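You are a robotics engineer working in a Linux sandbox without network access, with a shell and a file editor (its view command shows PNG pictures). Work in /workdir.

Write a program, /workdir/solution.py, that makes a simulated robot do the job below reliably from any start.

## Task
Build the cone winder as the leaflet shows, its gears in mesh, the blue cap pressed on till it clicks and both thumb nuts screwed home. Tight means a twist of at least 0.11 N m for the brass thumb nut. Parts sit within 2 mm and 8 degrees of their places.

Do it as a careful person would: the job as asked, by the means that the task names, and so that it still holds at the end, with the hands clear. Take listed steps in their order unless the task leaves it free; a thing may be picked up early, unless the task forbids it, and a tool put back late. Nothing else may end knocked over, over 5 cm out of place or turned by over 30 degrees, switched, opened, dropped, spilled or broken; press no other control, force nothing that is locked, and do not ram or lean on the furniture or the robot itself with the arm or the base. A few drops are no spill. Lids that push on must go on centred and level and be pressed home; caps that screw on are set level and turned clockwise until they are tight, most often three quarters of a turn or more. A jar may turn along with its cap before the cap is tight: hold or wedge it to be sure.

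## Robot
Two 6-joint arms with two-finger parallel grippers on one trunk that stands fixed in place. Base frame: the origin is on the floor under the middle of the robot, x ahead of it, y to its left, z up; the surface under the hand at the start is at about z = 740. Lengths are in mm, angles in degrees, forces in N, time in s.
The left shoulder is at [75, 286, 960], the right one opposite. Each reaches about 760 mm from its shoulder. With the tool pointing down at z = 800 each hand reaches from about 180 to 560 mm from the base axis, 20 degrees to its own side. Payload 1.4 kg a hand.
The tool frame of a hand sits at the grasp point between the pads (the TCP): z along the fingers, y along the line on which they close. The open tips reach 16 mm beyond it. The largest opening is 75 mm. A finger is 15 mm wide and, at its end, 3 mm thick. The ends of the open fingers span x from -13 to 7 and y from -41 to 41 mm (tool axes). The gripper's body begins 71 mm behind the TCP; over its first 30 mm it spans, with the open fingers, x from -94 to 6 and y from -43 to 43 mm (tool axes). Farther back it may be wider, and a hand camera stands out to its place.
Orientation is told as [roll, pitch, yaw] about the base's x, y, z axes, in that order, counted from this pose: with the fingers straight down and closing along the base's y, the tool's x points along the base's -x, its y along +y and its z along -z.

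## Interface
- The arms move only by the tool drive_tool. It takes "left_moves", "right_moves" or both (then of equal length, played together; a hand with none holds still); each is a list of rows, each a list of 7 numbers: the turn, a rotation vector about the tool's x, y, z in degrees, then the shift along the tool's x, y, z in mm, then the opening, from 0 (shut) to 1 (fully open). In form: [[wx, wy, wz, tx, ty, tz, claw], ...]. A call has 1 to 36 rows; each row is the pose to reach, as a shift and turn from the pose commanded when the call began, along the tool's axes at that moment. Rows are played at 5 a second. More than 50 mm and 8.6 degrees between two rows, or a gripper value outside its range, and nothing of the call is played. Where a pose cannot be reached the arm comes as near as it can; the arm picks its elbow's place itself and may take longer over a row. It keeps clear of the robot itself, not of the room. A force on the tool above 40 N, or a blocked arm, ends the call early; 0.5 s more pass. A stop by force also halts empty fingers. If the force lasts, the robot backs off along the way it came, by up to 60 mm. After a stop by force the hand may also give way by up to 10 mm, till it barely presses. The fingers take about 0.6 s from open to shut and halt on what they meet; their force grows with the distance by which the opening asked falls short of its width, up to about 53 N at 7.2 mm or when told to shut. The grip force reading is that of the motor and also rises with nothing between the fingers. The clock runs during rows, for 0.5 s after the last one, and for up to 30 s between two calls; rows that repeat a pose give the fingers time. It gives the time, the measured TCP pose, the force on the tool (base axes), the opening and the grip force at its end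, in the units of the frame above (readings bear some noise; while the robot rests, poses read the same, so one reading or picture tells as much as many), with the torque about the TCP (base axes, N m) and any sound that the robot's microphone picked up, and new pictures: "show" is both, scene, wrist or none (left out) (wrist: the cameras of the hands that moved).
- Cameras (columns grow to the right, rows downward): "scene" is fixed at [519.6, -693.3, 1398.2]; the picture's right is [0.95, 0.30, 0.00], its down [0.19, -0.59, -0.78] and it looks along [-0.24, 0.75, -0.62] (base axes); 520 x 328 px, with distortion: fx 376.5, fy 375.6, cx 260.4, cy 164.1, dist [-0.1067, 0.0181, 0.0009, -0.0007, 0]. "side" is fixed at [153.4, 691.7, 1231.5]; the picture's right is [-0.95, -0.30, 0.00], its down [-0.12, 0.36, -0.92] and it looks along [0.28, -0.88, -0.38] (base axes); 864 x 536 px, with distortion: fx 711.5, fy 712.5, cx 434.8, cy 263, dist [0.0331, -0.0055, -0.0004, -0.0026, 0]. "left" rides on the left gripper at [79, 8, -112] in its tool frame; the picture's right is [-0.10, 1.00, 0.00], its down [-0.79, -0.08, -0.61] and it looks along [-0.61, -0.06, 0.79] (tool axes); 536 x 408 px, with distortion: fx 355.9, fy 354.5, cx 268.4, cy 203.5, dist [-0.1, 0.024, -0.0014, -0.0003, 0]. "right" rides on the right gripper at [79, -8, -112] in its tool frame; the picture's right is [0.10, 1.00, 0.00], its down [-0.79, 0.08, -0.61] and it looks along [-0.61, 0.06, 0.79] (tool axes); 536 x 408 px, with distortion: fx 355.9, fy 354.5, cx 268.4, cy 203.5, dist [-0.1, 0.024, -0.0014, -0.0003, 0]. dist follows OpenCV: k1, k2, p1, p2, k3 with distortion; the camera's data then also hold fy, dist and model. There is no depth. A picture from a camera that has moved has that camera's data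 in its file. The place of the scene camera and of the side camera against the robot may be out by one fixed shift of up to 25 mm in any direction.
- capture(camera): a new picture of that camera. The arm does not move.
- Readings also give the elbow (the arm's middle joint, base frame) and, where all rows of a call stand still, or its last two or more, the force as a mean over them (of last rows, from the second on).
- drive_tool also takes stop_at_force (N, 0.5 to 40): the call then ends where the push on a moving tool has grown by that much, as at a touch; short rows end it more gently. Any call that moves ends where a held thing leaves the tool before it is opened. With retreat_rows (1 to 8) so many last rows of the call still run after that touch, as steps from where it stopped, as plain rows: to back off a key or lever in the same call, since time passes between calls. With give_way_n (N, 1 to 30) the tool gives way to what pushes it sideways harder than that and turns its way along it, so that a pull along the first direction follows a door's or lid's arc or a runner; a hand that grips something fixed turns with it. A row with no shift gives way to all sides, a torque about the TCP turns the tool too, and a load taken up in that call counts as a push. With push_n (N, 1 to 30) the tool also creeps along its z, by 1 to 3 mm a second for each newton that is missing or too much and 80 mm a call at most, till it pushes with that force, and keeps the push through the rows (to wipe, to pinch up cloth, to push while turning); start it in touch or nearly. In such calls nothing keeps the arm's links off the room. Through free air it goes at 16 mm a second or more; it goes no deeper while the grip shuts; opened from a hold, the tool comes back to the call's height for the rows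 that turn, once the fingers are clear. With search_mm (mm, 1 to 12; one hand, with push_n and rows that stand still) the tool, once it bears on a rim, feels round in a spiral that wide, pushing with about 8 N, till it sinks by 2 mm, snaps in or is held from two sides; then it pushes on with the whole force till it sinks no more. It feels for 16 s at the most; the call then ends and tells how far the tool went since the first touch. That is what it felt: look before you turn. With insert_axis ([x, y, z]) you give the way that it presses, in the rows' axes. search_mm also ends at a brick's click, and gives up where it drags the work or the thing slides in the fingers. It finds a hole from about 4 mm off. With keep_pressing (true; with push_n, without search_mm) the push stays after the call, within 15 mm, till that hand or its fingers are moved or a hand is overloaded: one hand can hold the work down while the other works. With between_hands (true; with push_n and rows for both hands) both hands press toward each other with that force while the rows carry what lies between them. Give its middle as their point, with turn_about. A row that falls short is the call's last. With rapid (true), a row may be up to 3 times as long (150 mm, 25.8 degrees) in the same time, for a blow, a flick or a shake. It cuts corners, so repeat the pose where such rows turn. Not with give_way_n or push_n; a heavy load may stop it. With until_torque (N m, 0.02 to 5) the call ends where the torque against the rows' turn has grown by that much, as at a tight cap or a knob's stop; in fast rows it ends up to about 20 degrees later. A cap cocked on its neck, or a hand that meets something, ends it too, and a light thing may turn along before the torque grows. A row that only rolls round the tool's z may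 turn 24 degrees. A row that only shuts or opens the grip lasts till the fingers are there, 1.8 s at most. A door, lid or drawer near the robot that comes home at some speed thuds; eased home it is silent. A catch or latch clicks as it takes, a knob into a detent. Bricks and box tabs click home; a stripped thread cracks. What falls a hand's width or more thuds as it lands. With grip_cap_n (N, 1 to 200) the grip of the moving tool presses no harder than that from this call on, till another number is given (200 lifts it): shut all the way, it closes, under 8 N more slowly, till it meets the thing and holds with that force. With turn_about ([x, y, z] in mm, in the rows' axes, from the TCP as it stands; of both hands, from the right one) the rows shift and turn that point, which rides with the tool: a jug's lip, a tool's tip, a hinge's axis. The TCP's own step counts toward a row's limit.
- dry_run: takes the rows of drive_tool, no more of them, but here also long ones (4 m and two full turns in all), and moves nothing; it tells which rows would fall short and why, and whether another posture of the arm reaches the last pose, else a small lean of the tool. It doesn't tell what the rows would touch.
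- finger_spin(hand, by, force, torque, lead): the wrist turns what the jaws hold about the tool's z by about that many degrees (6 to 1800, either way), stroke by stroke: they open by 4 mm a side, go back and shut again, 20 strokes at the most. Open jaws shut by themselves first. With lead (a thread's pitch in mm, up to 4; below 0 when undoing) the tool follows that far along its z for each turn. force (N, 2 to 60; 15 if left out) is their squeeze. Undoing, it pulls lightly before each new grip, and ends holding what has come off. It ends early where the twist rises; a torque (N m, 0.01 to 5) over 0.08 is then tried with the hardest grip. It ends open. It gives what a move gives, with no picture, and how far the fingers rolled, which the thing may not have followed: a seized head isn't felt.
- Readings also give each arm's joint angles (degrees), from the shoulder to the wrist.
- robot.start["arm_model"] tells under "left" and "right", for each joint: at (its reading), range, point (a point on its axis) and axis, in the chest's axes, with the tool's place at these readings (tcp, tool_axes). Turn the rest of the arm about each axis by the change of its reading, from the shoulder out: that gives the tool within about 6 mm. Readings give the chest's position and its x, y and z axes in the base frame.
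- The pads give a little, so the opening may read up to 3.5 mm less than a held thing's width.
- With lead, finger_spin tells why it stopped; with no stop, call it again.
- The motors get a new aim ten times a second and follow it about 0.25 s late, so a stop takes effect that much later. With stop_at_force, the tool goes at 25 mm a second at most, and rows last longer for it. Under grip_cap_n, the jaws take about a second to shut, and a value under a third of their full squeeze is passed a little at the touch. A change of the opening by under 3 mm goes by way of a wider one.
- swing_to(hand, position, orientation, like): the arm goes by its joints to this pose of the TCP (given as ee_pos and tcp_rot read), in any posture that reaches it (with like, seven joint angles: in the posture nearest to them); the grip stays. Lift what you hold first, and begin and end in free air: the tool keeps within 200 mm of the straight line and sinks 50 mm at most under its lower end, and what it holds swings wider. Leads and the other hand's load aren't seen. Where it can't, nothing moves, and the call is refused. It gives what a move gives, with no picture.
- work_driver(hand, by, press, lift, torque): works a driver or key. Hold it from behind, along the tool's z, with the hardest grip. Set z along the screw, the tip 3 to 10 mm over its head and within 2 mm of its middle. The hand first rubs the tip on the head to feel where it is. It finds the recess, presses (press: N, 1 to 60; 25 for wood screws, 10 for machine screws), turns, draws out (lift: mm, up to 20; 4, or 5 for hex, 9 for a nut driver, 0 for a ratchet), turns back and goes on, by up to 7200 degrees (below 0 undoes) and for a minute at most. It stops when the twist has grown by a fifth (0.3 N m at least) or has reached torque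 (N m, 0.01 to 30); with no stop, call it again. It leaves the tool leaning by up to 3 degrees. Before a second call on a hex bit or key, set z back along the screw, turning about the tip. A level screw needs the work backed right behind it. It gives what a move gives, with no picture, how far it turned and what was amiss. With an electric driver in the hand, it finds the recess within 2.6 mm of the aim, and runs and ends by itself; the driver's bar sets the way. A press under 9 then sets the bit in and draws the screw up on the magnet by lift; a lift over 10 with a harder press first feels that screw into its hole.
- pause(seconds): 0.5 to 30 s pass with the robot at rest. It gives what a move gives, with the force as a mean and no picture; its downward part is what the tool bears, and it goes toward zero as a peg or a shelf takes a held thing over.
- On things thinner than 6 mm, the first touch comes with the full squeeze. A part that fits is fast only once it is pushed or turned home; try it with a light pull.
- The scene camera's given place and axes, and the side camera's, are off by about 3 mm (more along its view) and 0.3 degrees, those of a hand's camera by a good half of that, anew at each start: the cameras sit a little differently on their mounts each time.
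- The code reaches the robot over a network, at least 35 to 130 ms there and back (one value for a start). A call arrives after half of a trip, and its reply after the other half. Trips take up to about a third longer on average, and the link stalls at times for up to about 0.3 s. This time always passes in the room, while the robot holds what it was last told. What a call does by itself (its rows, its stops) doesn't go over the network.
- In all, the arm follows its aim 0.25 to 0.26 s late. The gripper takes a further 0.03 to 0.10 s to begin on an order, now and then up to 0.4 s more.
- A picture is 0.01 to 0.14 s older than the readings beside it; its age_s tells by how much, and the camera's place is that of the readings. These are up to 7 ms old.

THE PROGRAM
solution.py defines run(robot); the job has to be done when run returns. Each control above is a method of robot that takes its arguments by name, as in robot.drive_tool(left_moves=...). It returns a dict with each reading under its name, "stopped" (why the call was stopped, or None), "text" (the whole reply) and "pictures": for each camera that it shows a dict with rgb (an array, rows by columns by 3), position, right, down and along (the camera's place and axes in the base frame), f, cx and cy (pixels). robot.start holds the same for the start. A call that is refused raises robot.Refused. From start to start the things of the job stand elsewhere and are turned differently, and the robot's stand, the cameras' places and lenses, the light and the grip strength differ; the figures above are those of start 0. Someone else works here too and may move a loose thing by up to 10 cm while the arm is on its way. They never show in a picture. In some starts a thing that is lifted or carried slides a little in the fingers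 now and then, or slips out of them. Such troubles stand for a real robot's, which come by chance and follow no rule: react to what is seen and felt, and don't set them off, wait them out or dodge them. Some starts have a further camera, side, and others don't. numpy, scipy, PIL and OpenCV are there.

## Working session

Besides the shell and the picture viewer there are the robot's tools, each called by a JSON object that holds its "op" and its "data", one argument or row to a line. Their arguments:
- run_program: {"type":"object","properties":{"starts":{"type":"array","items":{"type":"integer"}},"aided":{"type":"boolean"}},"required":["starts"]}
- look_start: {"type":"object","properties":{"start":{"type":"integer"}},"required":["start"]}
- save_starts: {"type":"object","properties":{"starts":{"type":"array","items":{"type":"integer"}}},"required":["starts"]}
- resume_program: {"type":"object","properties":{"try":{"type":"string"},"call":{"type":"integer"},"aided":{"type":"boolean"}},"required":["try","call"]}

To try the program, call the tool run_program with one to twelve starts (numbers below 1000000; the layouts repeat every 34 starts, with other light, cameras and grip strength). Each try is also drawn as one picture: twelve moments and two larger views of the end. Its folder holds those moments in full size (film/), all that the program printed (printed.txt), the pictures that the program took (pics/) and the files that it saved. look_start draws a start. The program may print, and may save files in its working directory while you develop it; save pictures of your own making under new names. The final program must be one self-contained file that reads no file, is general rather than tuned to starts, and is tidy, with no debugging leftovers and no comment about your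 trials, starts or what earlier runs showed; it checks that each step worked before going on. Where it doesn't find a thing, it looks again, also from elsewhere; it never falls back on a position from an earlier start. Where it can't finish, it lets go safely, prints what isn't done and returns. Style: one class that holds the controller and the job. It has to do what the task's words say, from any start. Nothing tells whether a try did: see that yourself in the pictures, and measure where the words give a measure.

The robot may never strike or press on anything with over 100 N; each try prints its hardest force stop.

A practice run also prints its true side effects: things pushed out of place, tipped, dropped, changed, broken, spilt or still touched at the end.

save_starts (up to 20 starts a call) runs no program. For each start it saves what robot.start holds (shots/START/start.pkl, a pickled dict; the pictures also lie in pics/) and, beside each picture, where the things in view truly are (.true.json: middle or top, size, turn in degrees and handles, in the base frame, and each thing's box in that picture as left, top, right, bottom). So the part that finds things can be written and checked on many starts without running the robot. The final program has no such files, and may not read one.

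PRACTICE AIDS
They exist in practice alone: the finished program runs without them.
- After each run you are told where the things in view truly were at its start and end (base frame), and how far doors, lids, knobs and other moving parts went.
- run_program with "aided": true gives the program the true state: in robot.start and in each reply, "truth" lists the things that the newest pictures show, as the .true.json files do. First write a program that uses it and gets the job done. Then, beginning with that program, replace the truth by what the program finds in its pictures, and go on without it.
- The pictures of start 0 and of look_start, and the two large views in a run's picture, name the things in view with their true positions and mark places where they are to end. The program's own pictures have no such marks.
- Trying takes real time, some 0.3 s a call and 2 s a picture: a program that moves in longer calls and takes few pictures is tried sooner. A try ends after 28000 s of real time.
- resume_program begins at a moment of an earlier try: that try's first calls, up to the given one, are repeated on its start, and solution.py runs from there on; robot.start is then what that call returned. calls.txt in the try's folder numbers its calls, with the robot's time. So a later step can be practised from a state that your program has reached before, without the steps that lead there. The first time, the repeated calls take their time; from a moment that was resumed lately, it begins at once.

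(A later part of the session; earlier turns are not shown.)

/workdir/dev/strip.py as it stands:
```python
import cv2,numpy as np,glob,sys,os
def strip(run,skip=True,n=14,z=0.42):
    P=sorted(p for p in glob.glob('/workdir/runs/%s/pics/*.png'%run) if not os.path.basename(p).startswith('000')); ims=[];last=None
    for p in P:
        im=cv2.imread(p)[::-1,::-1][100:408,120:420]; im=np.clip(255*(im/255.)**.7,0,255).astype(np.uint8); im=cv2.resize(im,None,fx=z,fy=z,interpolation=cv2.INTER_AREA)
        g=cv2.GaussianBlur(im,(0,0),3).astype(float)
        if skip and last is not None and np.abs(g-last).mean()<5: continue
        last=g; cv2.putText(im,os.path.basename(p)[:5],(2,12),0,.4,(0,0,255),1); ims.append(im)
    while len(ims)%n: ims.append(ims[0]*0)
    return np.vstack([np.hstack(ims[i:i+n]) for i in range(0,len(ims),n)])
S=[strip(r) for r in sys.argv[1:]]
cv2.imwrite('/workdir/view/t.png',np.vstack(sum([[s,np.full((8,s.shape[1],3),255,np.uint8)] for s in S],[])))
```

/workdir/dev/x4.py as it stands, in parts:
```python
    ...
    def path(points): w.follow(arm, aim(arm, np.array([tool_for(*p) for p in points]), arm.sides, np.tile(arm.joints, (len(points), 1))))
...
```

View /workdir/view/t.png

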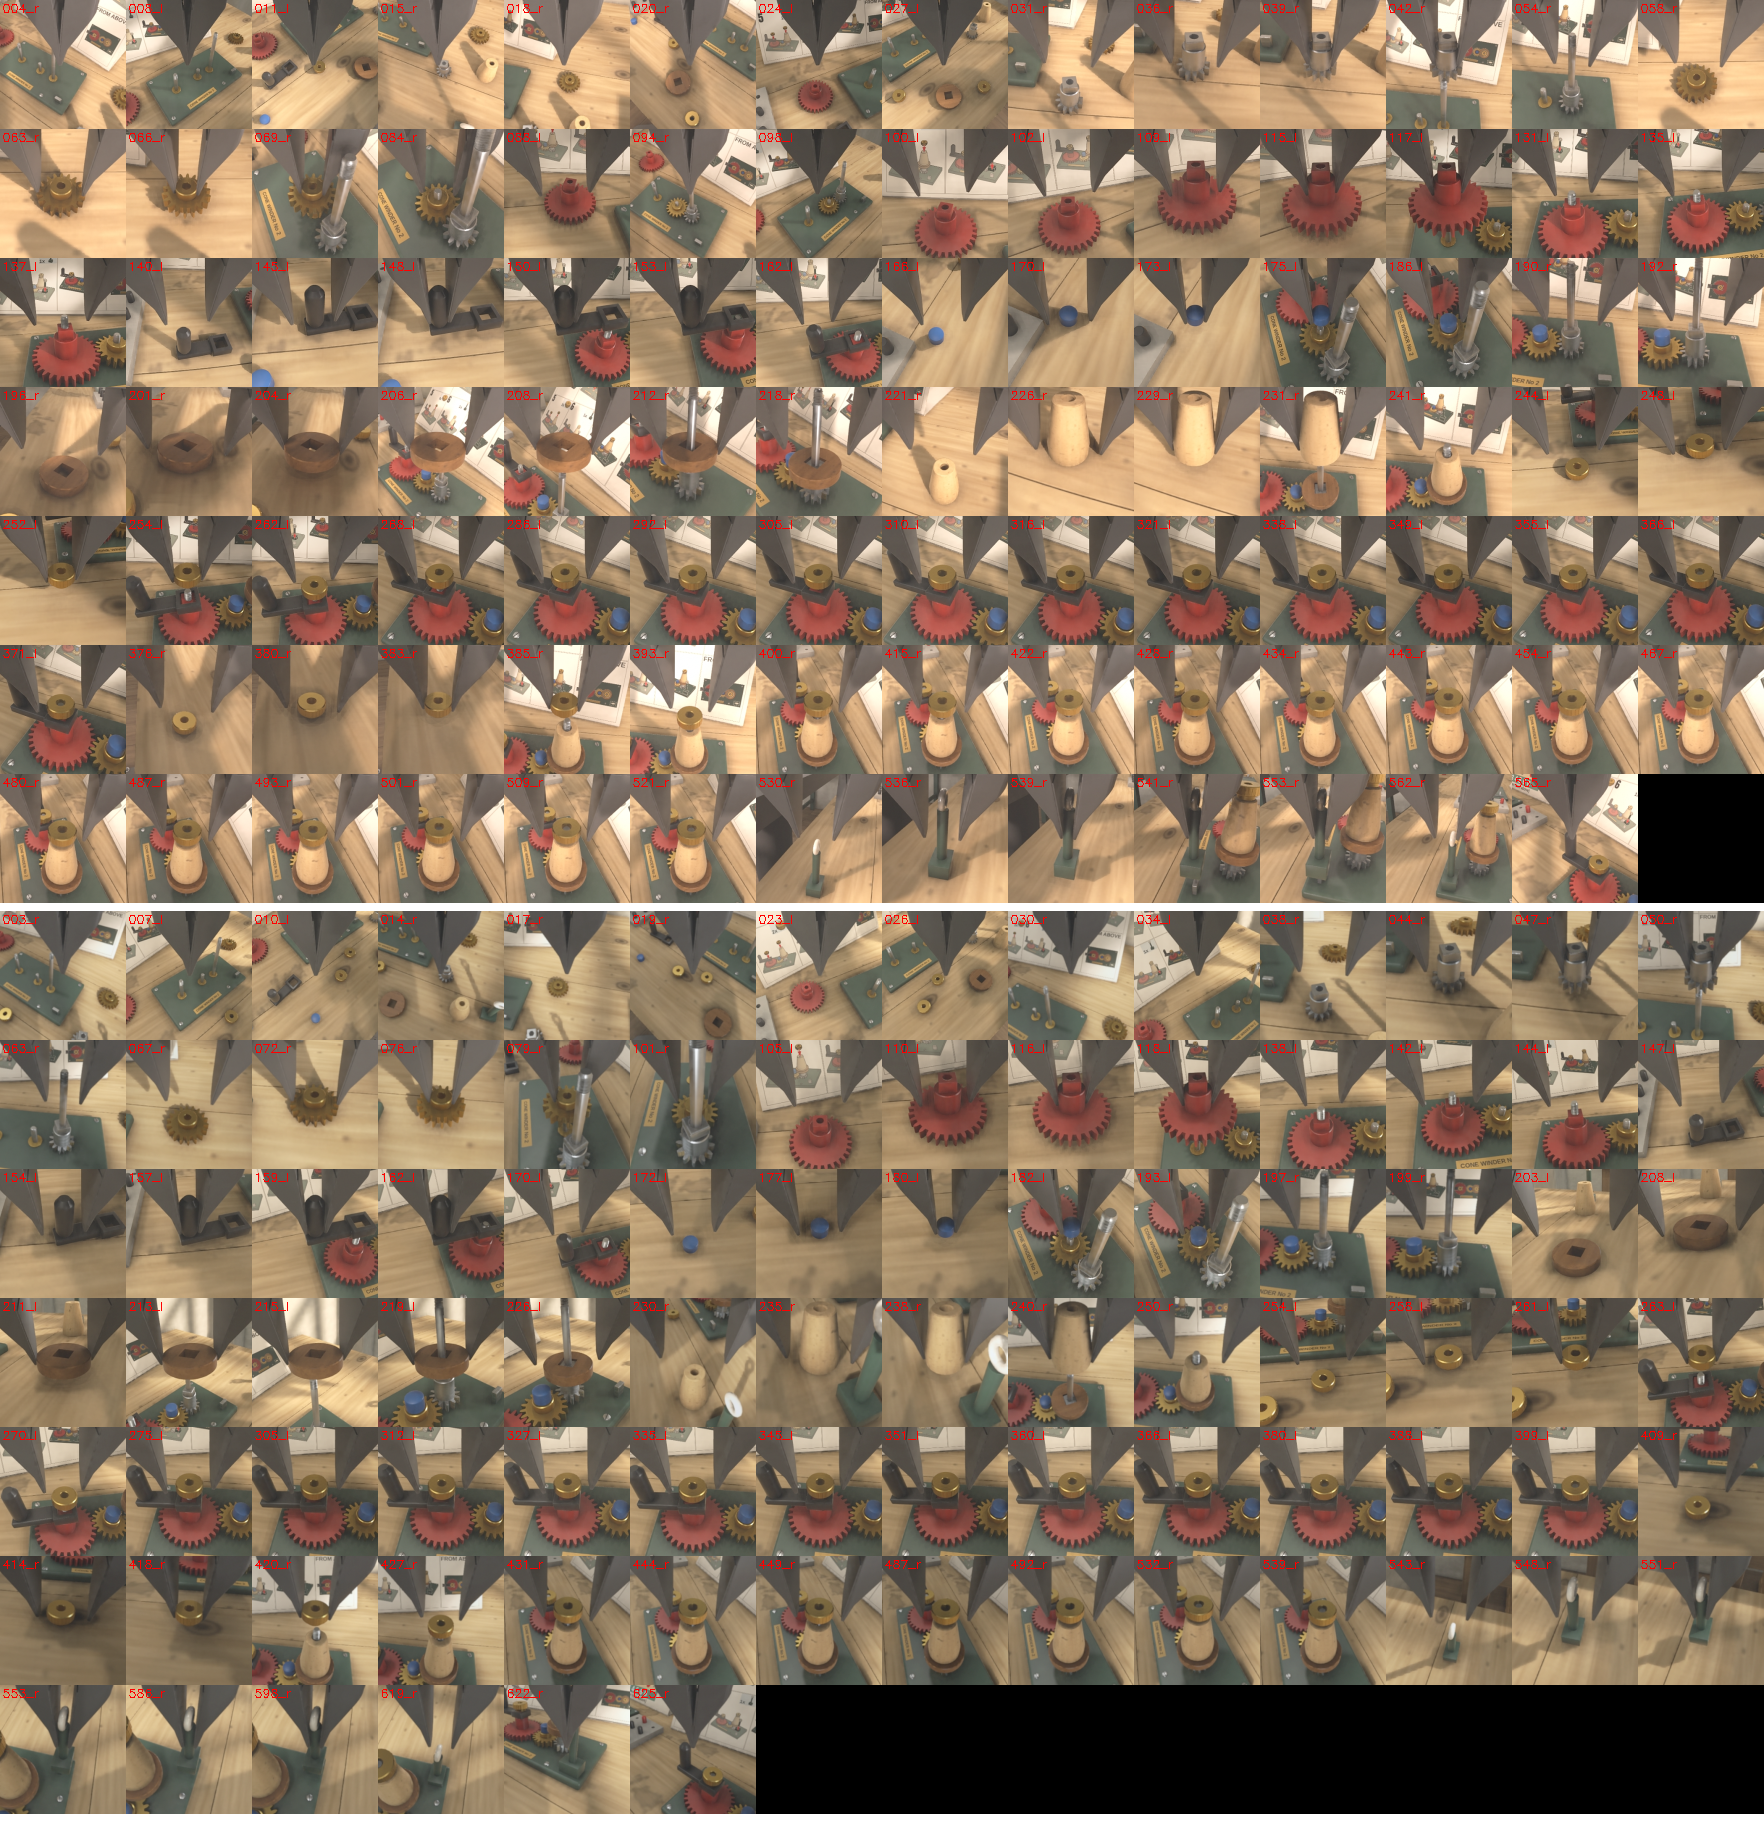

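{"op": "run_program", "data": {
  "starts": [145,146,147,148,149,150,151,152,153,154,155,156]
}}

```text
start 145: the program ran to its end; ended at 942 s after 501 calls; force stops 0; side effects: none; picture: runs/046_start145/film.png
truly, at the start (base frame, mm): large gear wheel middle [521.0, 173.0, 763.0], turned -71.0 degrees; brass gear wheel middle [501.0, -189.0, 749.0], turned -89.0 degrees; small gear wheel middle [408.0, -204.0, 762.0], turned -84.0 degrees; crank handle middle [377.0, 165.0, 766.0], turned -104.0 degrees; cone plate middle [316.0, -113.0, 746.0], turned -103.0 degrees; winding cone middle [323.0, -249.0, 770.0], turned -100.0 degrees; yarn guide middle [467.0, -287.0, 787.0], turned -113.0 degrees; brass thumb nut middle [343.0, 82.0, 747.0], turned -54.0 degrees; brass thumb nut middle [275.0, -6.0, 747.0], turned -66.0 degrees; blue cap middle [342.0, 17.0, 747.0], turned -62.0 degrees; black peg middle [380.0, 265.0, 761.0], turned -90.0 degrees; black peg middle [420.0, 265.0, 761.0], turned -90.0 degrees; black peg middle [380.0, 305.0, 761.0], turned -90.0 degrees; black peg middle [460.0, 265.0, 761.0], turned -90.0 degrees; black peg middle [420.0, 305.0, 761.0], turned -90.0 degrees; black peg middle [380.0, 345.0, 761.0], turned -90.0 degrees
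truly, at the end (base frame, mm): large gear wheel middle [465.0, 26.0, 779.0], turned -87.0 degrees; brass gear wheel middle [465.0, -35.0, 765.0], turned -39.0 degrees; small gear wheel middle [465.0, -73.0, 778.0], turned -73.0 degrees; crank handle middle [464.0, 51.0, 816.0], turned -87.0 degrees; cone plate middle [465.0, -73.0, 796.0], turned 17.0 degrees; winding cone middle [465.0, -73.0, 832.0], turned -75.0 degrees; yarn guide middle [423.0, -114.0, 801.0], turned 90.0 degrees; brass thumb nut middle [465.0, 26.0, 810.0], turned -55.0 degrees; brass thumb nut middle [465.0, -72.0, 870.0], turned -146.0 degrees; blue cap middle [465.0, -35.0, 782.0], turned -8.0 degrees; black peg middle [380.0, 265.0, 761.0], turned -90.0 degrees; black peg middle [420.0, 265.0, 761.0], turned -90.0 degrees; black peg middle [460.0, 265.0, 761.0], turned -90.0 degrees; black peg middle [500.0, 305.0, 761.0], turned -90.0 degrees; black peg middle [500.0, 265.0, 761.0], turned -90.0 degrees; red peg middle [540.0, 305.0, 761.0], turned -90.0 degrees

start 146: the program ran to its end; ended at 1066 s after 638 calls; force stops 0; side effects: none; picture: runs/046_start146/film.png
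truly, at the start (base frame, mm): large gear wheel middle [549.0, 152.0, 763.0], turned -84.0 degrees; brass gear wheel middle [630.0, -225.0, 749.0], turned -63.0 degrees; small gear wheel middle [542.0, -171.0, 762.0], turned -88.0 degrees; crank handle middle [455.0, 149.0, 766.0], turned -92.0 degrees; cone plate middle [374.0, -20.0, 746.0], turned -114.0 degrees; winding cone middle [483.0, -261.0, 770.0], turned -79.0 degrees; yarn guide middle [551.0, -245.0, 787.0], turned -59.0 degrees; brass thumb nut middle [387.0, 86.0, 747.0], turned -102.0 degrees; brass thumb nut middle [451.0, 48.0, 747.0], turned -63.0 degrees; blue cap middle [373.0, 157.0, 747.0], turned -97.0 degrees; black peg middle [480.0, 345.0, 761.0], turned -90.0 degrees; black peg middle [480.0, 305.0, 761.0], turned -90.0 degrees; black peg middle [520.0, 345.0, 761.0], turned -90.0 degrees; black peg middle [480.0, 265.0, 761.0], turned -90.0 degrees; black peg middle [520.0, 305.0, 761.0], turned -90.0 degrees; black peg middle [560.0, 345.0, 761.0], turned -90.0 degrees
truly, at the end (base frame, mm): large gear wheel middle [565.0, 26.0, 779.0], turned -89.0 degrees; brass gear wheel middle [565.0, -35.0, 765.0], turned -29.0 degrees; small gear wheel middle [565.0, -73.0, 778.0], turned -96.0 degrees; crank handle middle [564.0, 51.0, 816.0], turned -89.0 degrees; cone plate middle [565.0, -73.0, 796.0], turned -99.0 degrees; winding cone middle [565.0, -72.0, 832.0], turned 154.0 degrees; yarn guide middle [523.0, -113.0, 801.0], turned 90.0 degrees; brass thumb nut middle [565.0, -73.0, 870.0], turned -103.0 degrees; brass thumb nut middle [565.0, 26.0, 810.0], turned -89.0 degrees; blue cap middle [565.0, -35.0, 782.0], turned -111.0 degrees; black peg middle [480.0, 345.0, 761.0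], turned -90.0 degrees; black peg middle [480.0, 305.0, 761.0], turned -90.0 degrees; black peg middle [480.0, 265.0, 761.0], turned -90.0 degrees; black peg middle [520.0, 345.0, 761.0], turned -90.0 degrees; black peg middle [520.0, 305.0, 761.0], turned -90.0 degrees; black peg middle [520.0, 265.0, 761.0], turned -90.0 degrees

start 147: the program ran to its end; ended at 1044 s after 572 calls; force stops 0; side effects: none; picture: runs/046_start147/film.png
truly, at the start (base frame, mm): large gear wheel middle [466.0, 109.0, 763.0], turned -84.0 degrees; brass gear wheel middle [527.0, -261.0, 749.0], turned -77.0 degrees; small gear wheel middle [427.0, -257.0, 762.0], turned -104.0 degrees; crank handle middle [379.0, 74.0, 766.0], turned -110.0 degrees; cone plate middle [352.0, -165.0, 746.0], turned -96.0 degrees; winding cone middle [302.0, -237.0, 770.0], turned -60.0 degrees; yarn guide middle [393.0, -313.0, 787.0], turned -80.0 degrees; brass thumb nut middle [311.0, -14.0, 747.0], turned -79.0 degrees; brass thumb nut middle [265.0, -87.0, 747.0], turned -88.0 degrees; blue cap middle [291.0, 65.0, 747.0], turned -114.0 degrees; black peg middle [380.0, 295.0, 761.0], turned -90.0 degrees; black peg middle [380.0, 255.0, 761.0], turned -90.0 degrees; black peg middle [380.0, 215.0, 761.0], turned -90.0 degrees; black peg middle [420.0, 295.0, 761.0], turned -90.0 degrees; black peg middle [420.0, 255.0, 761.0], turned -90.0 degrees; black peg middle [420.0, 215.0, 761.0], turned -90.0 degrees
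truly, at the end (base frame, mm): large gear wheel middle [465.0, -24.0, 779.0], turned -93.0 degrees; brass gear wheel middle [465.0, -85.0, 765.0], turned -2.0 degrees; small gear wheel middle [465.0, -123.0, 778.0], turned -138.0 degrees; crank handle middle [466.0, 1.0, 816.0], turned -92.0 degrees; cone plate middle [465.0, -123.0, 796.0], turned -139.0 degrees; winding cone middle [465.0, -123.0, 832.0], turned -86.0 degrees; yarn guide middle [423.0, -164.0, 801.0], turned -91.0 degrees; brass thumb nut middle [465.0, -24.0, 810.0], turned -43.0 degrees; brass thumb nut middle [465.0, -122.0, 870.0], turned -155.0 degrees; blue cap middle [465.0, -85.0, 782.0], turned -36.0 degrees; black peg middle [380.0, 295.0, 761.0], turned -90.0 degrees; black peg middle [420.0, 295.0, 761.0], turned -90.0 degrees; black peg middle [380.0, 255.0, 761.0], turned -90.0 degrees; black peg middle [420.0, 255.0, 761.0], turned -90.0 degrees; black peg middle [460.0, 295.0, 761.0], turned -90.0 degrees; black peg middle [380.0, 215.0, 761.0], turned -90.0 degrees

start 148: the program ran to its end; ended at 890 s after 502 calls; force stops 0; side effects: none; picture: runs/046_start148/film.png
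truly, at the start (base frame, mm): large gear wheel middle [514.0, 160.0, 763.0], turned -79.0 degrees; brass gear wheel middle [543.0, -211.0, 749.0], turned -99.0 degrees; small gear wheel middle [472.0, -172.0, 762.0], turned -85.0 degrees; crank handle middle [290.0, 82.0, 766.0], turned -86.0 degrees; cone plate middle [314.0, -58.0, 746.0], turned -114.0 degrees; winding cone middle [348.0, -206.0, 770.0], turned -73.0 degrees; yarn guide middle [451.0, -272.0, 787.0], turned -56.0 degrees; brass thumb nut middle [417.0, 64.0, 747.0], turned -94.0 degrees; brass thumb nut middle [399.0, -6.0, 747.0], turned -99.0 degrees; blue cap middle [369.0, 198.0, 747.0], turned -78.0 degrees; black peg middle [430.0, 345.0, 761.0], turned -90.0 degrees; black peg middle [430.0, 305.0, 761.0], turned -90.0 degrees; black peg middle [470.0, 345.0, 761.0], turned -90.0 degrees; black peg middle [430.0, 265.0, 761.0], turned -90.0 degrees; black peg middle [470.0, 305.0, 761.0], turned -90.0 degrees; black peg middle [510.0, 345.0, 761.0], turned -90.0 degrees
truly, at the end (base frame, mm): large gear wheel middle [515.0, 26.0, 779.0], turned 176.0 degrees; brass gear wheel middle [515.0, -35.0, 765.0], turned 84.0 degrees; small gear wheel middle [515.0, -73.0, 778.0], turned 45.0 degrees; crank handle middle [540.0, 23.0, 816.0], turned 174.0 degrees; cone plate middle [515.0, -73.0, 796.0], turned 137.0 degrees; winding cone middle [515.0, -73.0, 832.0], turned 69.0 degrees; yarn guide middle [473.0, -113.0, 801.0], turned -91.0 degrees; brass thumb nut middle [515.0, -73.0, 870.0], turned -110.0 degrees; brass thumb nut middle [515.0, 26.0, 810.0], turned -99.0 degrees; blue cap middle [515.0, -35.0, 782.0], turned -120.0 degrees; black peg middle [430.0, 345.0, 761.0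], turned -90.0 degrees; black peg middle [430.0, 305.0, 761.0], turned -90.0 degrees; black peg middle [430.0, 265.0, 761.0], turned -90.0 degrees; black peg middle [470.0, 345.0, 761.0], turned -90.0 degrees; black peg middle [470.0, 305.0, 761.0], turned -90.0 degrees; black peg middle [470.0, 265.0, 761.0], turned -90.0 degrees
Stopped, as the crank isn't made out on its shaft. Not done: crank's turn.

start 149: the program ran to its end; ended at 1018 s after 542 calls; force stops 0; side effects: none; picture: runs/046_start149/film.png
truly, at the start (base frame, mm): large gear wheel middle [461.0, 158.0, 763.0], turned -85.0 degrees; brass gear wheel middle [519.0, -239.0, 749.0], turned -61.0 degrees; small gear wheel middle [450.0, -239.0, 762.0], turned -78.0 degrees; crank handle middle [347.0, 188.0, 766.0], turned -92.0 degrees; cone plate middle [311.0, -104.0, 746.0], turned -75.0 degrees; winding cone middle [324.0, -206.0, 770.0], turned -112.0 degrees; yarn guide middle [266.0, -191.0, 787.0], turned -104.0 degrees; brass thumb nut middle [295.0, 43.0, 747.0], turned -124.0 degrees; brass thumb nut middle [366.0, 58.0, 747.0], turned -67.0 degrees; blue cap middle [235.0, 127.0, 747.0], turned -113.0 degrees; black peg middle [380.0, 265.0, 761.0], turned -90.0 degrees; black peg middle [420.0, 265.0, 761.0], turned -90.0 degrees; black peg middle [380.0, 305.0, 761.0], turned -90.0 degrees; black peg middle [460.0, 265.0, 761.0], turned -90.0 degrees; black peg middle [420.0, 305.0, 761.0], turned -90.0 degrees; black peg middle [500.0, 265.0, 761.0], turned -90.0 degrees
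truly, at the end (base frame, mm): large gear wheel middle [465.0, 26.0, 779.0], turned -87.0 degrees; brass gear wheel middle [465.0, -35.0, 765.0], turned 2.0 degrees; small gear wheel middle [465.0, -72.0, 778.0], turned -78.0 degrees; crank handle middle [464.0, 51.0, 816.0], turned -88.0 degrees; cone plate middle [465.0, -72.0, 796.0], turned 11.0 degrees; winding cone middle [465.0, -73.0, 832.0], turned -52.0 degrees; yarn guide middle [423.0, -114.0, 801.0], turned 90.0 degrees; brass thumb nut middle [465.0, -72.0, 870.0], turned -95.0 degrees; brass thumb nut middle [465.0, 26.0, 810.0], turned -67.0 degrees; blue cap middle [465.0, -35.0, 782.0], turned -131.0 degrees; black peg middle [380.0, 305.0, 761.0], turned -90.0 degrees; black peg middle [420.0, 345.0, 761.0], turned -90.0 degrees; black peg middle [380.0, 265.0, 761.0], turned -90.0 degrees; black peg middle [420.0, 305.0, 761.0], turned -90.0 degrees; black peg middle [460.0, 345.0, 761.0], turned -90.0 degrees; black peg middle [420.0, 265.0, 761.0], turned -90.0 degrees

start 150: the program ran to its end; ended at 931 s after 516 calls; force stops 0; side effects: none; picture: runs/046_start150/film.png
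truly, at the start (base frame, mm): large gear wheel middle [514.0, 172.0, 763.0], turned -107.0 degrees; brass gear wheel middle [516.0, -176.0, 749.0], turned -86.0 degrees; small gear wheel middle [430.0, -208.0, 762.0], turned -104.0 degrees; crank handle middle [420.0, 184.0, 766.0], turned -109.0 degrees; cone plate middle [291.0, -122.0, 746.0], turned -87.0 degrees; winding cone middle [339.0, -202.0, 770.0], turned -116.0 degrees; yarn guide middle [488.0, -264.0, 787.0], turned -56.0 degrees; brass thumb nut middle [251.0, 27.0, 747.0], turned -53.0 degrees; brass thumb nut middle [332.0, -22.0, 747.0], turned -88.0 degrees; blue cap middle [336.0, 99.0, 747.0], turned -105.0 degrees; black peg middle [380.0, 265.0, 761.0], turned -90.0 degrees; black peg middle [420.0, 265.0, 761.0], turned -90.0 degrees; black peg middle [380.0, 305.0, 761.0], turned -90.0 degrees; black peg middle [460.0, 265.0, 761.0], turned -90.0 degrees; black peg middle [420.0, 305.0, 761.0], turned -90.0 degrees; black peg middle [380.0, 345.0, 761.0], turned -90.0 degrees
truly, at the end (base frame, mm): large gear wheel middle [465.0, 26.0, 779.0], turned -89.0 degrees; brass gear wheel middle [465.0, -35.0, 765.0], turned 6.0 degrees; small gear wheel middle [465.0, -73.0, 778.0], turned -112.0 degrees; crank handle middle [465.0, 51.0, 816.0], turned -91.0 degrees; cone plate middle [465.0, -73.0, 796.0], turned -112.0 degrees; winding cone middle [465.0, -72.0, 832.0], turned -118.0 degrees; yarn guide middle [423.0, -113.0, 801.0], turned -90.0 degrees; brass thumb nut middle [465.0, -72.0, 870.0], turned -125.0 degrees; brass thumb nut middle [465.0, 26.0, 810.0], turned -87.0 degrees; blue cap middle [465.0, -35.0, 782.0], turned -53.0 degrees; black peg middle [380.0, 345.0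, 761.0], turned -90.0 degrees; black peg middle [380.0, 305.0, 761.0], turned -90.0 degrees; black peg middle [420.0, 345.0, 761.0], turned -90.0 degrees; black peg middle [380.0, 265.0, 761.0], turned -90.0 degrees; black peg middle [420.0, 305.0, 761.0], turned -90.0 degrees; black peg middle [460.0, 345.0, 761.0], turned -90.0 degrees

start 151: the program ran to its end; ended at 941 s after 523 calls; force stops 0; side effects: none; picture: runs/046_start151/film.png
truly, at the start (base frame, mm): large gear wheel middle [533.0, 177.0, 763.0], turned -100.0 degrees; brass gear wheel middle [554.0, -192.0, 749.0], turned -105.0 degrees; small gear wheel middle [446.0, -177.0, 762.0], turned -69.0 degrees; crank handle middle [401.0, 183.0, 766.0], turned -109.0 degrees; cone plate middle [336.0, -91.0, 746.0], turned -115.0 degrees; winding cone middle [362.0, -208.0, 770.0], turned -124.0 degrees; yarn guide middle [535.0, -295.0, 787.0], turned -120.0 degrees; brass thumb nut middle [300.0, -2.0, 747.0], turned -95.0 degrees; brass thumb nut middle [328.0, 43.0, 747.0], turned -93.0 degrees; blue cap middle [423.0, 100.0, 747.0], turned -109.0 degrees; black peg middle [430.0, 265.0, 761.0], turned -90.0 degrees; black peg middle [470.0, 265.0, 761.0], turned -90.0 degrees; black peg middle [430.0, 305.0, 761.0], turned -90.0 degrees; black peg middle [510.0, 265.0, 761.0], turned -90.0 degrees; black peg middle [470.0, 305.0, 761.0], turned -90.0 degrees; black peg middle [430.0, 345.0, 761.0], turned -90.0 degrees
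truly, at the end (base frame, mm): large gear wheel middle [515.0, 26.0, 779.0], turned -87.0 degrees; brass gear wheel middle [515.0, -35.0, 765.0], turned -12.0 degrees; small gear wheel middle [515.0, -73.0, 778.0], turned -62.0 degrees; crank handle middle [514.0, 51.0, 816.0], turned -88.0 degrees; cone plate middle [514.0, -73.0, 796.0], turned -152.0 degrees; winding cone middle [515.0, -73.0, 832.0], turned -118.0 degrees; yarn guide middle [473.0, -113.0, 801.0], turned -90.0 degrees; brass thumb nut middle [515.0, -73.0, 870.0], turned -149.0 degrees; brass thumb nut middle [515.0, 26.0, 810.0], turned -51.0 degrees; blue cap middle [515.0, -35.0, 782.0], turned -115.0 degrees; black peg middle [430.0, 345.0, 761.0], turned -90.0 degrees; black peg middle [430.0, 305.0, 761.0], turned -90.0 degrees; black peg middle [470.0, 345.0, 761.0], turned -90.0 degrees; black peg middle [430.0, 265.0, 761.0], turned -90.0 degrees; black peg middle [470.0, 305.0, 761.0], turned -90.0 degrees; black peg middle [470.0, 265.0, 761.0], turned -90.0 degrees

start 152: the program ran to its end; ended at 961 s after 517 calls; force stops 0; side effects: none; picture: runs/046_start152/film.png
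truly, at the start (base frame, mm): large gear wheel middle [505.0, 103.0, 763.0], turned -62.0 degrees; brass gear wheel middle [513.0, -282.0, 749.0], turned -78.0 degrees; small gear wheel middle [385.0, -249.0, 762.0], turned -86.0 degrees; crank handle middle [367.0, 133.0, 766.0], turned -69.0 degrees; cone plate middle [301.0, -112.0, 746.0], turned -97.0 degrees; winding cone middle [358.0, -313.0, 770.0], turned -83.0 degrees; yarn guide middle [268.0, -192.0, 787.0], turned -73.0 degrees; brass thumb nut middle [279.0, -9.0, 747.0], turned -113.0 degrees; brass thumb nut middle [348.0, -42.0, 747.0], turned -97.0 degrees; blue cap middle [358.0, 20.0, 747.0], turned -116.0 degrees; black peg middle [380.0, 215.0, 761.0], turned -90.0 degrees; black peg middle [420.0, 215.0, 761.0], turned -90.0 degrees; black peg middle [380.0, 255.0, 761.0], turned -90.0 degrees; black peg middle [460.0, 215.0, 761.0], turned -90.0 degrees; black peg middle [420.0, 255.0, 761.0], turned -90.0 degrees; black peg middle [380.0, 295.0, 761.0], turned -90.0 degrees
truly, at the end (base frame, mm): large gear wheel middle [465.0, -24.0, 779.0], turned -90.0 degrees; brass gear wheel middle [465.0, -85.0, 765.0], turned -33.0 degrees; small gear wheel middle [465.0, -123.0, 778.0], turned 9.0 degrees; crank handle middle [465.0, 1.0, 816.0], turned -91.0 degrees; cone plate middle [465.0, -123.0, 796.0], turned -81.0 degrees; winding cone middle [464.0, -123.0, 832.0], turned -80.0 degrees; yarn guide middle [423.0, -163.0, 801.0], turned 90.0 degrees; brass thumb nut middle [465.0, -122.0, 870.0], turned -158.0 degrees; brass thumb nut middle [465.0, -24.0, 810.0], turned -98.0 degrees; blue cap middle [465.0, -85.0, 782.0], turned -62.0 degrees; black peg middle [380.0, 295.0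, 761.0], turned -90.0 degrees; black peg middle [420.0, 295.0, 761.0], turned -90.0 degrees; black peg middle [380.0, 255.0, 761.0], turned -90.0 degrees; black peg middle [420.0, 255.0, 761.0], turned -90.0 degrees; black peg middle [460.0, 295.0, 761.0], turned -90.0 degrees; black peg middle [380.0, 215.0, 761.0], turned -90.0 degrees

start 153: the program ran to its end; ended at 895 s after 515 calls; force stops 0; side effects: none; picture: runs/046_start153/film.png
truly, at the start (base frame, mm): large gear wheel middle [480.0, 182.0, 763.0], turned -96.0 degrees; brass gear wheel middle [522.0, -191.0, 749.0], turned -111.0 degrees; small gear wheel middle [390.0, -208.0, 762.0], turned -99.0 degrees; crank handle middle [369.0, 120.0, 766.0], turned -101.0 degrees; cone plate middle [277.0, -108.0, 746.0], turned -119.0 degrees; winding cone middle [256.0, -193.0, 770.0], turned -119.0 degrees; yarn guide middle [517.0, -259.0, 787.0], turned -94.0 degrees; brass thumb nut middle [282.0, 45.0, 747.0], turned -115.0 degrees; brass thumb nut middle [342.0, -20.0, 747.0], turned -77.0 degrees; blue cap middle [310.0, 132.0, 747.0], turned -102.0 degrees; black peg middle [380.0, 345.0, 761.0], turned -90.0 degrees; black peg middle [380.0, 305.0, 761.0], turned -90.0 degrees; black peg middle [420.0, 345.0, 761.0], turned -90.0 degrees; black peg middle [420.0, 305.0, 761.0], turned -90.0 degrees; black peg middle [380.0, 265.0, 761.0], turned -90.0 degrees; black peg middle [460.0, 345.0, 761.0], turned -90.0 degrees
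truly, at the end (base frame, mm): large gear wheel middle [465.0, 26.0, 779.0], turned 162.0 degrees; brass gear wheel middle [465.0, -35.0, 765.0], turned 126.0 degrees; small gear wheel middle [465.0, -73.0, 778.0], turned 10.0 degrees; crank handle middle [489.0, 18.0, 816.0], turned 161.0 degrees; cone plate middle [465.0, -73.0, 796.0], turned -77.0 degrees; winding cone middle [465.0, -73.0, 832.0], turned -136.0 degrees; yarn guide middle [423.0, -113.0, 801.0], turned -92.0 degrees; brass thumb nut middle [465.0, -72.0, 870.0], turned -176.0 degrees; brass thumb nut middle [465.0, 26.0, 810.0], turned -68.0 degrees; blue cap middle [465.0, -35.0, 782.0], turned -79.0 degrees; black peg middle [380.0, 345.0, 761.0], turned -90.0 degrees; black peg middle [380.0, 305.0, 761.0], turned -90.0 degrees; black peg middle [420.0, 345.0, 761.0], turned -90.0 degrees; black peg middle [380.0, 265.0, 761.0], turned -90.0 degrees; black peg middle [420.0, 305.0, 761.0], turned -90.0 degrees; black peg middle [460.0, 345.0, 761.0], turned -90.0 degrees
Stopped, as the crank isn't made out on its shaft. Not done: crank's turn.

start 154: the program ran to its end; ended at 906 s after 489 calls; force stops 0; side effects: none; picture: runs/046_start154/film.png
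truly, at the start (base frame, mm): large gear wheel middle [467.0, 159.0, 763.0], turned -88.0 degrees; brass gear wheel middle [482.0, -246.0, 749.0], turned -66.0 degrees; small gear wheel middle [506.0, -170.0, 762.0], turned -76.0 degrees; crank handle middle [247.0, 115.0, 766.0], turned -92.0 degrees; cone plate middle [327.0, -98.0, 746.0], turned -118.0 degrees; winding cone middle [400.0, -261.0, 770.0], turned -82.0 degrees; yarn guide middle [378.0, -204.0, 787.0], turned -87.0 degrees; brass thumb nut middle [366.0, 38.0, 747.0], turned -100.0 degrees; brass thumb nut middle [307.0, 11.0, 747.0], turned -63.0 degrees; blue cap middle [301.0, 83.0, 747.0], turned -80.0 degrees; black peg middle [380.0, 265.0, 761.0], turned -90.0 degrees; black peg middle [420.0, 265.0, 761.0], turned -90.0 degrees; black peg middle [380.0, 305.0, 761.0], turned -90.0 degrees; black peg middle [460.0, 265.0, 761.0], turned -90.0 degrees; black peg middle [420.0, 305.0, 761.0], turned -90.0 degrees; black peg middle [380.0, 345.0, 761.0], turned -90.0 degrees
truly, at the end (base frame, mm): large gear wheel middle [465.0, 26.0, 779.0], turned -90.0 degrees; brass gear wheel middle [465.0, -35.0, 765.0], turned 14.0 degrees; small gear wheel middle [465.0, -73.0, 778.0], turned -71.0 degrees; crank handle middle [465.0, 51.0, 816.0], turned -91.0 degrees; cone plate middle [465.0, -73.0, 796.0], turned -161.0 degrees; winding cone middle [465.0, -72.0, 832.0], turned -49.0 degrees; yarn guide middle [423.0, -113.0, 801.0], turned -90.0 degrees; brass thumb nut middle [465.0, 26.0, 810.0], turned -101.0 degrees; brass thumb nut middle [465.0, -72.0, 870.0], turned -25.0 degrees; blue cap middle [465.0, -35.0, 782.0], turned 10.0 degrees; black peg middle [380.0, 345.0, 761.0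], turned -90.0 degrees; black peg middle [380.0, 305.0, 761.0], turned -90.0 degrees; black peg middle [420.0, 345.0, 761.0], turned -90.0 degrees; black peg middle [380.0, 265.0, 761.0], turned -90.0 degrees; black peg middle [420.0, 305.0, 761.0], turned -90.0 degrees; black peg middle [460.0, 345.0, 761.0], turned -90.0 degrees

start 155: the program ran to its end; ended at 436 s after 253 calls; force stops 1, the hardest at 40 N; side effects: none; picture: runs/046_start155/film.png
truly, at the start (base frame, mm): large gear wheel middle [556.0, 114.0, 763.0], turned -126.0 degrees; brass gear wheel middle [564.0, -271.0, 749.0], turned -110.0 degrees; small gear wheel middle [488.0, -243.0, 762.0], turned -122.0 degrees; crank handle middle [459.0, 98.0, 766.0], turned -67.0 degrees; cone plate middle [386.0, -97.0, 746.0], turned -81.0 degrees; winding cone middle [309.0, -212.0, 770.0], turned -96.0 degrees; yarn guide middle [468.0, -307.0, 787.0], turned -123.0 degrees; brass thumb nut middle [315.0, -90.0, 747.0], turned -84.0 degrees; brass thumb nut middle [375.0, 2.0, 747.0], turned -82.0 degrees; blue cap middle [295.0, -27.0, 747.0], turned -80.0 degrees; black peg middle [430.0, 295.0, 761.0], turned -90.0 degrees; black peg middle [430.0, 255.0, 761.0], turned -90.0 degrees; black peg middle [430.0, 215.0, 761.0], turned -90.0 degrees; black peg middle [470.0, 295.0, 761.0], turned -90.0 degrees; black peg middle [470.0, 255.0, 761.0], turned -90.0 degrees; black peg middle [470.0, 215.0, 761.0], turned -90.0 degrees
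truly, at the end (base frame, mm): large gear wheel middle [515.0, -24.0, 779.0], turned -180.0 degrees; brass gear wheel middle [515.0, -85.0, 765.0], turned 96.0 degrees; small gear wheel middle [515.0, -123.0, 778.0], turned -123.0 degrees; crank handle middle [515.0, 2.0, 815.0], turned -89.0 degrees; cone plate middle [515.0, -123.0, 796.0], turned -33.0 degrees; winding cone middle [515.0, -122.0, 832.0], turned -47.0 degrees; yarn guide middle [468.0, -307.0, 787.0], turned -123.0 degrees; brass thumb nut middle [315.0, -90.0, 747.0], turned -84.0 degrees; brass thumb nut middle [374.0, 0.0, 747.0], turned -76.0 degrees; blue cap middle [515.0, -85.0, 782.0], turned 46.0 degrees; black peg middle [430.0, 295.0, 761.0], turned -90.0 degrees; black peg middle [430.0, 255.0, 761.0], turned -90.0 degrees; black peg middle [470.0, 295.0, 761.0], turned -90.0 degrees; black peg middle [430.0, 215.0, 761.0], turned -90.0 degrees; black peg middle [470.0, 255.0, 761.0], turned -90.0 degrees; black peg middle [510.0, 295.0, 761.0], turned -90.0 degrees
Stopped, as a thumb nut isn't between the fingers. Not done: nut over the crank, nut over the cone, yarn guide, crank's turn.

start 156: the program ran to its end; ended at 913 s after 490 calls; force stops 0; side effects: none; picture: runs/046_start156/film.png
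truly, at the start (base frame, mm): large gear wheel middle [474.0, 161.0, 763.0], turned -74.0 degrees; brass gear wheel middle [541.0, -234.0, 749.0], turned -95.0 degrees; small gear wheel middle [395.0, -191.0, 762.0], turned -58.0 degrees; crank handle middle [378.0, 185.0, 766.0], turned -79.0 degrees; cone plate middle [323.0, -106.0, 746.0], turned -122.0 degrees; winding cone middle [295.0, -201.0, 770.0], turned -109.0 degrees; yarn guide middle [341.0, -290.0, 787.0], turned -122.0 degrees; brass thumb nut middle [250.0, 22.0, 747.0], turned -103.0 degrees; brass thumb nut middle [367.0, 79.0, 747.0], turned -99.0 degrees; blue cap middle [297.0, 203.0, 747.0], turned -120.0 degrees; black peg middle [380.0, 265.0, 761.0], turned -90.0 degrees; black peg middle [420.0, 265.0, 761.0], turned -90.0 degrees; black peg middle [380.0, 305.0, 761.0], turned -90.0 degrees; black peg middle [460.0, 265.0, 761.0], turned -90.0 degrees; black peg middle [420.0, 305.0, 761.0], turned -90.0 degrees; black peg middle [500.0, 265.0, 761.0], turned -90.0 degrees
truly, at the end (base frame, mm): large gear wheel middle [465.0, 26.0, 779.0], turned -89.0 degrees; brass gear wheel middle [465.0, -34.0, 765.0], turned -52.0 degrees; small gear wheel middle [465.0, -72.0, 778.0], turned -55.0 degrees; crank handle middle [465.0, 51.0, 816.0], turned -90.0 degrees; cone plate middle [465.0, -72.0, 796.0], turned -145.0 degrees; winding cone middle [465.0, -73.0, 832.0], turned -48.0 degrees; yarn guide middle [423.0, -113.0, 801.0], turned 90.0 degrees; brass thumb nut middle [465.0, -72.0, 870.0], turned -174.0 degrees; brass thumb nut middle [465.0, 26.0, 810.0], turned -99.0 degrees; blue cap middle [465.0, -35.0, 782.0], turned -54.0 degrees; black peg middle [380.0, 345.0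, 761.0], turned -90.0 degrees; black peg middle [380.0, 305.0, 761.0], turned -90.0 degrees; black peg middle [420.0, 345.0, 761.0], turned -90.0 degrees; black peg middle [380.0, 265.0, 761.0], turned -90.0 degrees; black peg middle [420.0, 305.0, 761.0], turned -90.0 degrees; black peg middle [460.0, 345.0, 761.0], turned -90.0 degrees
```

```bash
cd /workdir; python dev/strip.py 046_start148 046_start153; cp view/t.png view/u.png; python - <<'EOF'
import cv2,numpy as np,glob,os
P=sorted(p for p in glob.glob('/workdir/runs/046_start155/pics/*.png'))[-21:]
ims=[]
for p in P:
    im=cv2.imread(p)[::-1,::-1][80:408,110:430]; im=np.clip(255*(im/255.)**.7,0,255).astype(np.uint8); im=cv2.resize(im,None,fx=.78,fy=.78,interpolation=cv2.INTER_AREA); cv2.putText(im,os.path.basename(p)[:5],(3,20),0,.6,(0,0,255),2); ims.append(im)
cv2.imwrite('/workdir/view/t.png',np.vstack([np.hstack(ims[i:i+7]) for i in (0,7,14)]))
L=[l.split() for l in open('/workdir/runs/046_start155/calls.txt')]
t=0;out=[]
for n,s,_,name in L:
    out.append(('%s:'%n if name=='capture' else '')+('C\n' if name=='capture' else '%.1f'%(float(s)-t) if name=='drive_tool' else name)); t=float(s)
print(' '.join(out[185:]))
EOF
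```

```text
2.5 1.0 1.0 189:C
 1.6 1.2 192:C
 4.0 194:C
 1.3 1.2 1.7 1.2 1.2 2.2 1.0 2.1 203:C
 8.2 3.2 206:C
 1.2 1.4 0.9 1.0 211:C
 1.3 1.1 1.0 1.6 2.6 217:C
 4.9 1.4 220:C
 1.1 2.6 1.0 1.6 3.5 226:C
 5.1 1.6 1.0 230:C
 1.0 3.2 1.0 1.5 3.6 236:C
 5.3 1.6 239:C
 2.7 0.9 1.6 3.6 244:C
 5.4 1.6 247:C
 1.0 2.7 2.7 1.4 1.5 7.2
```

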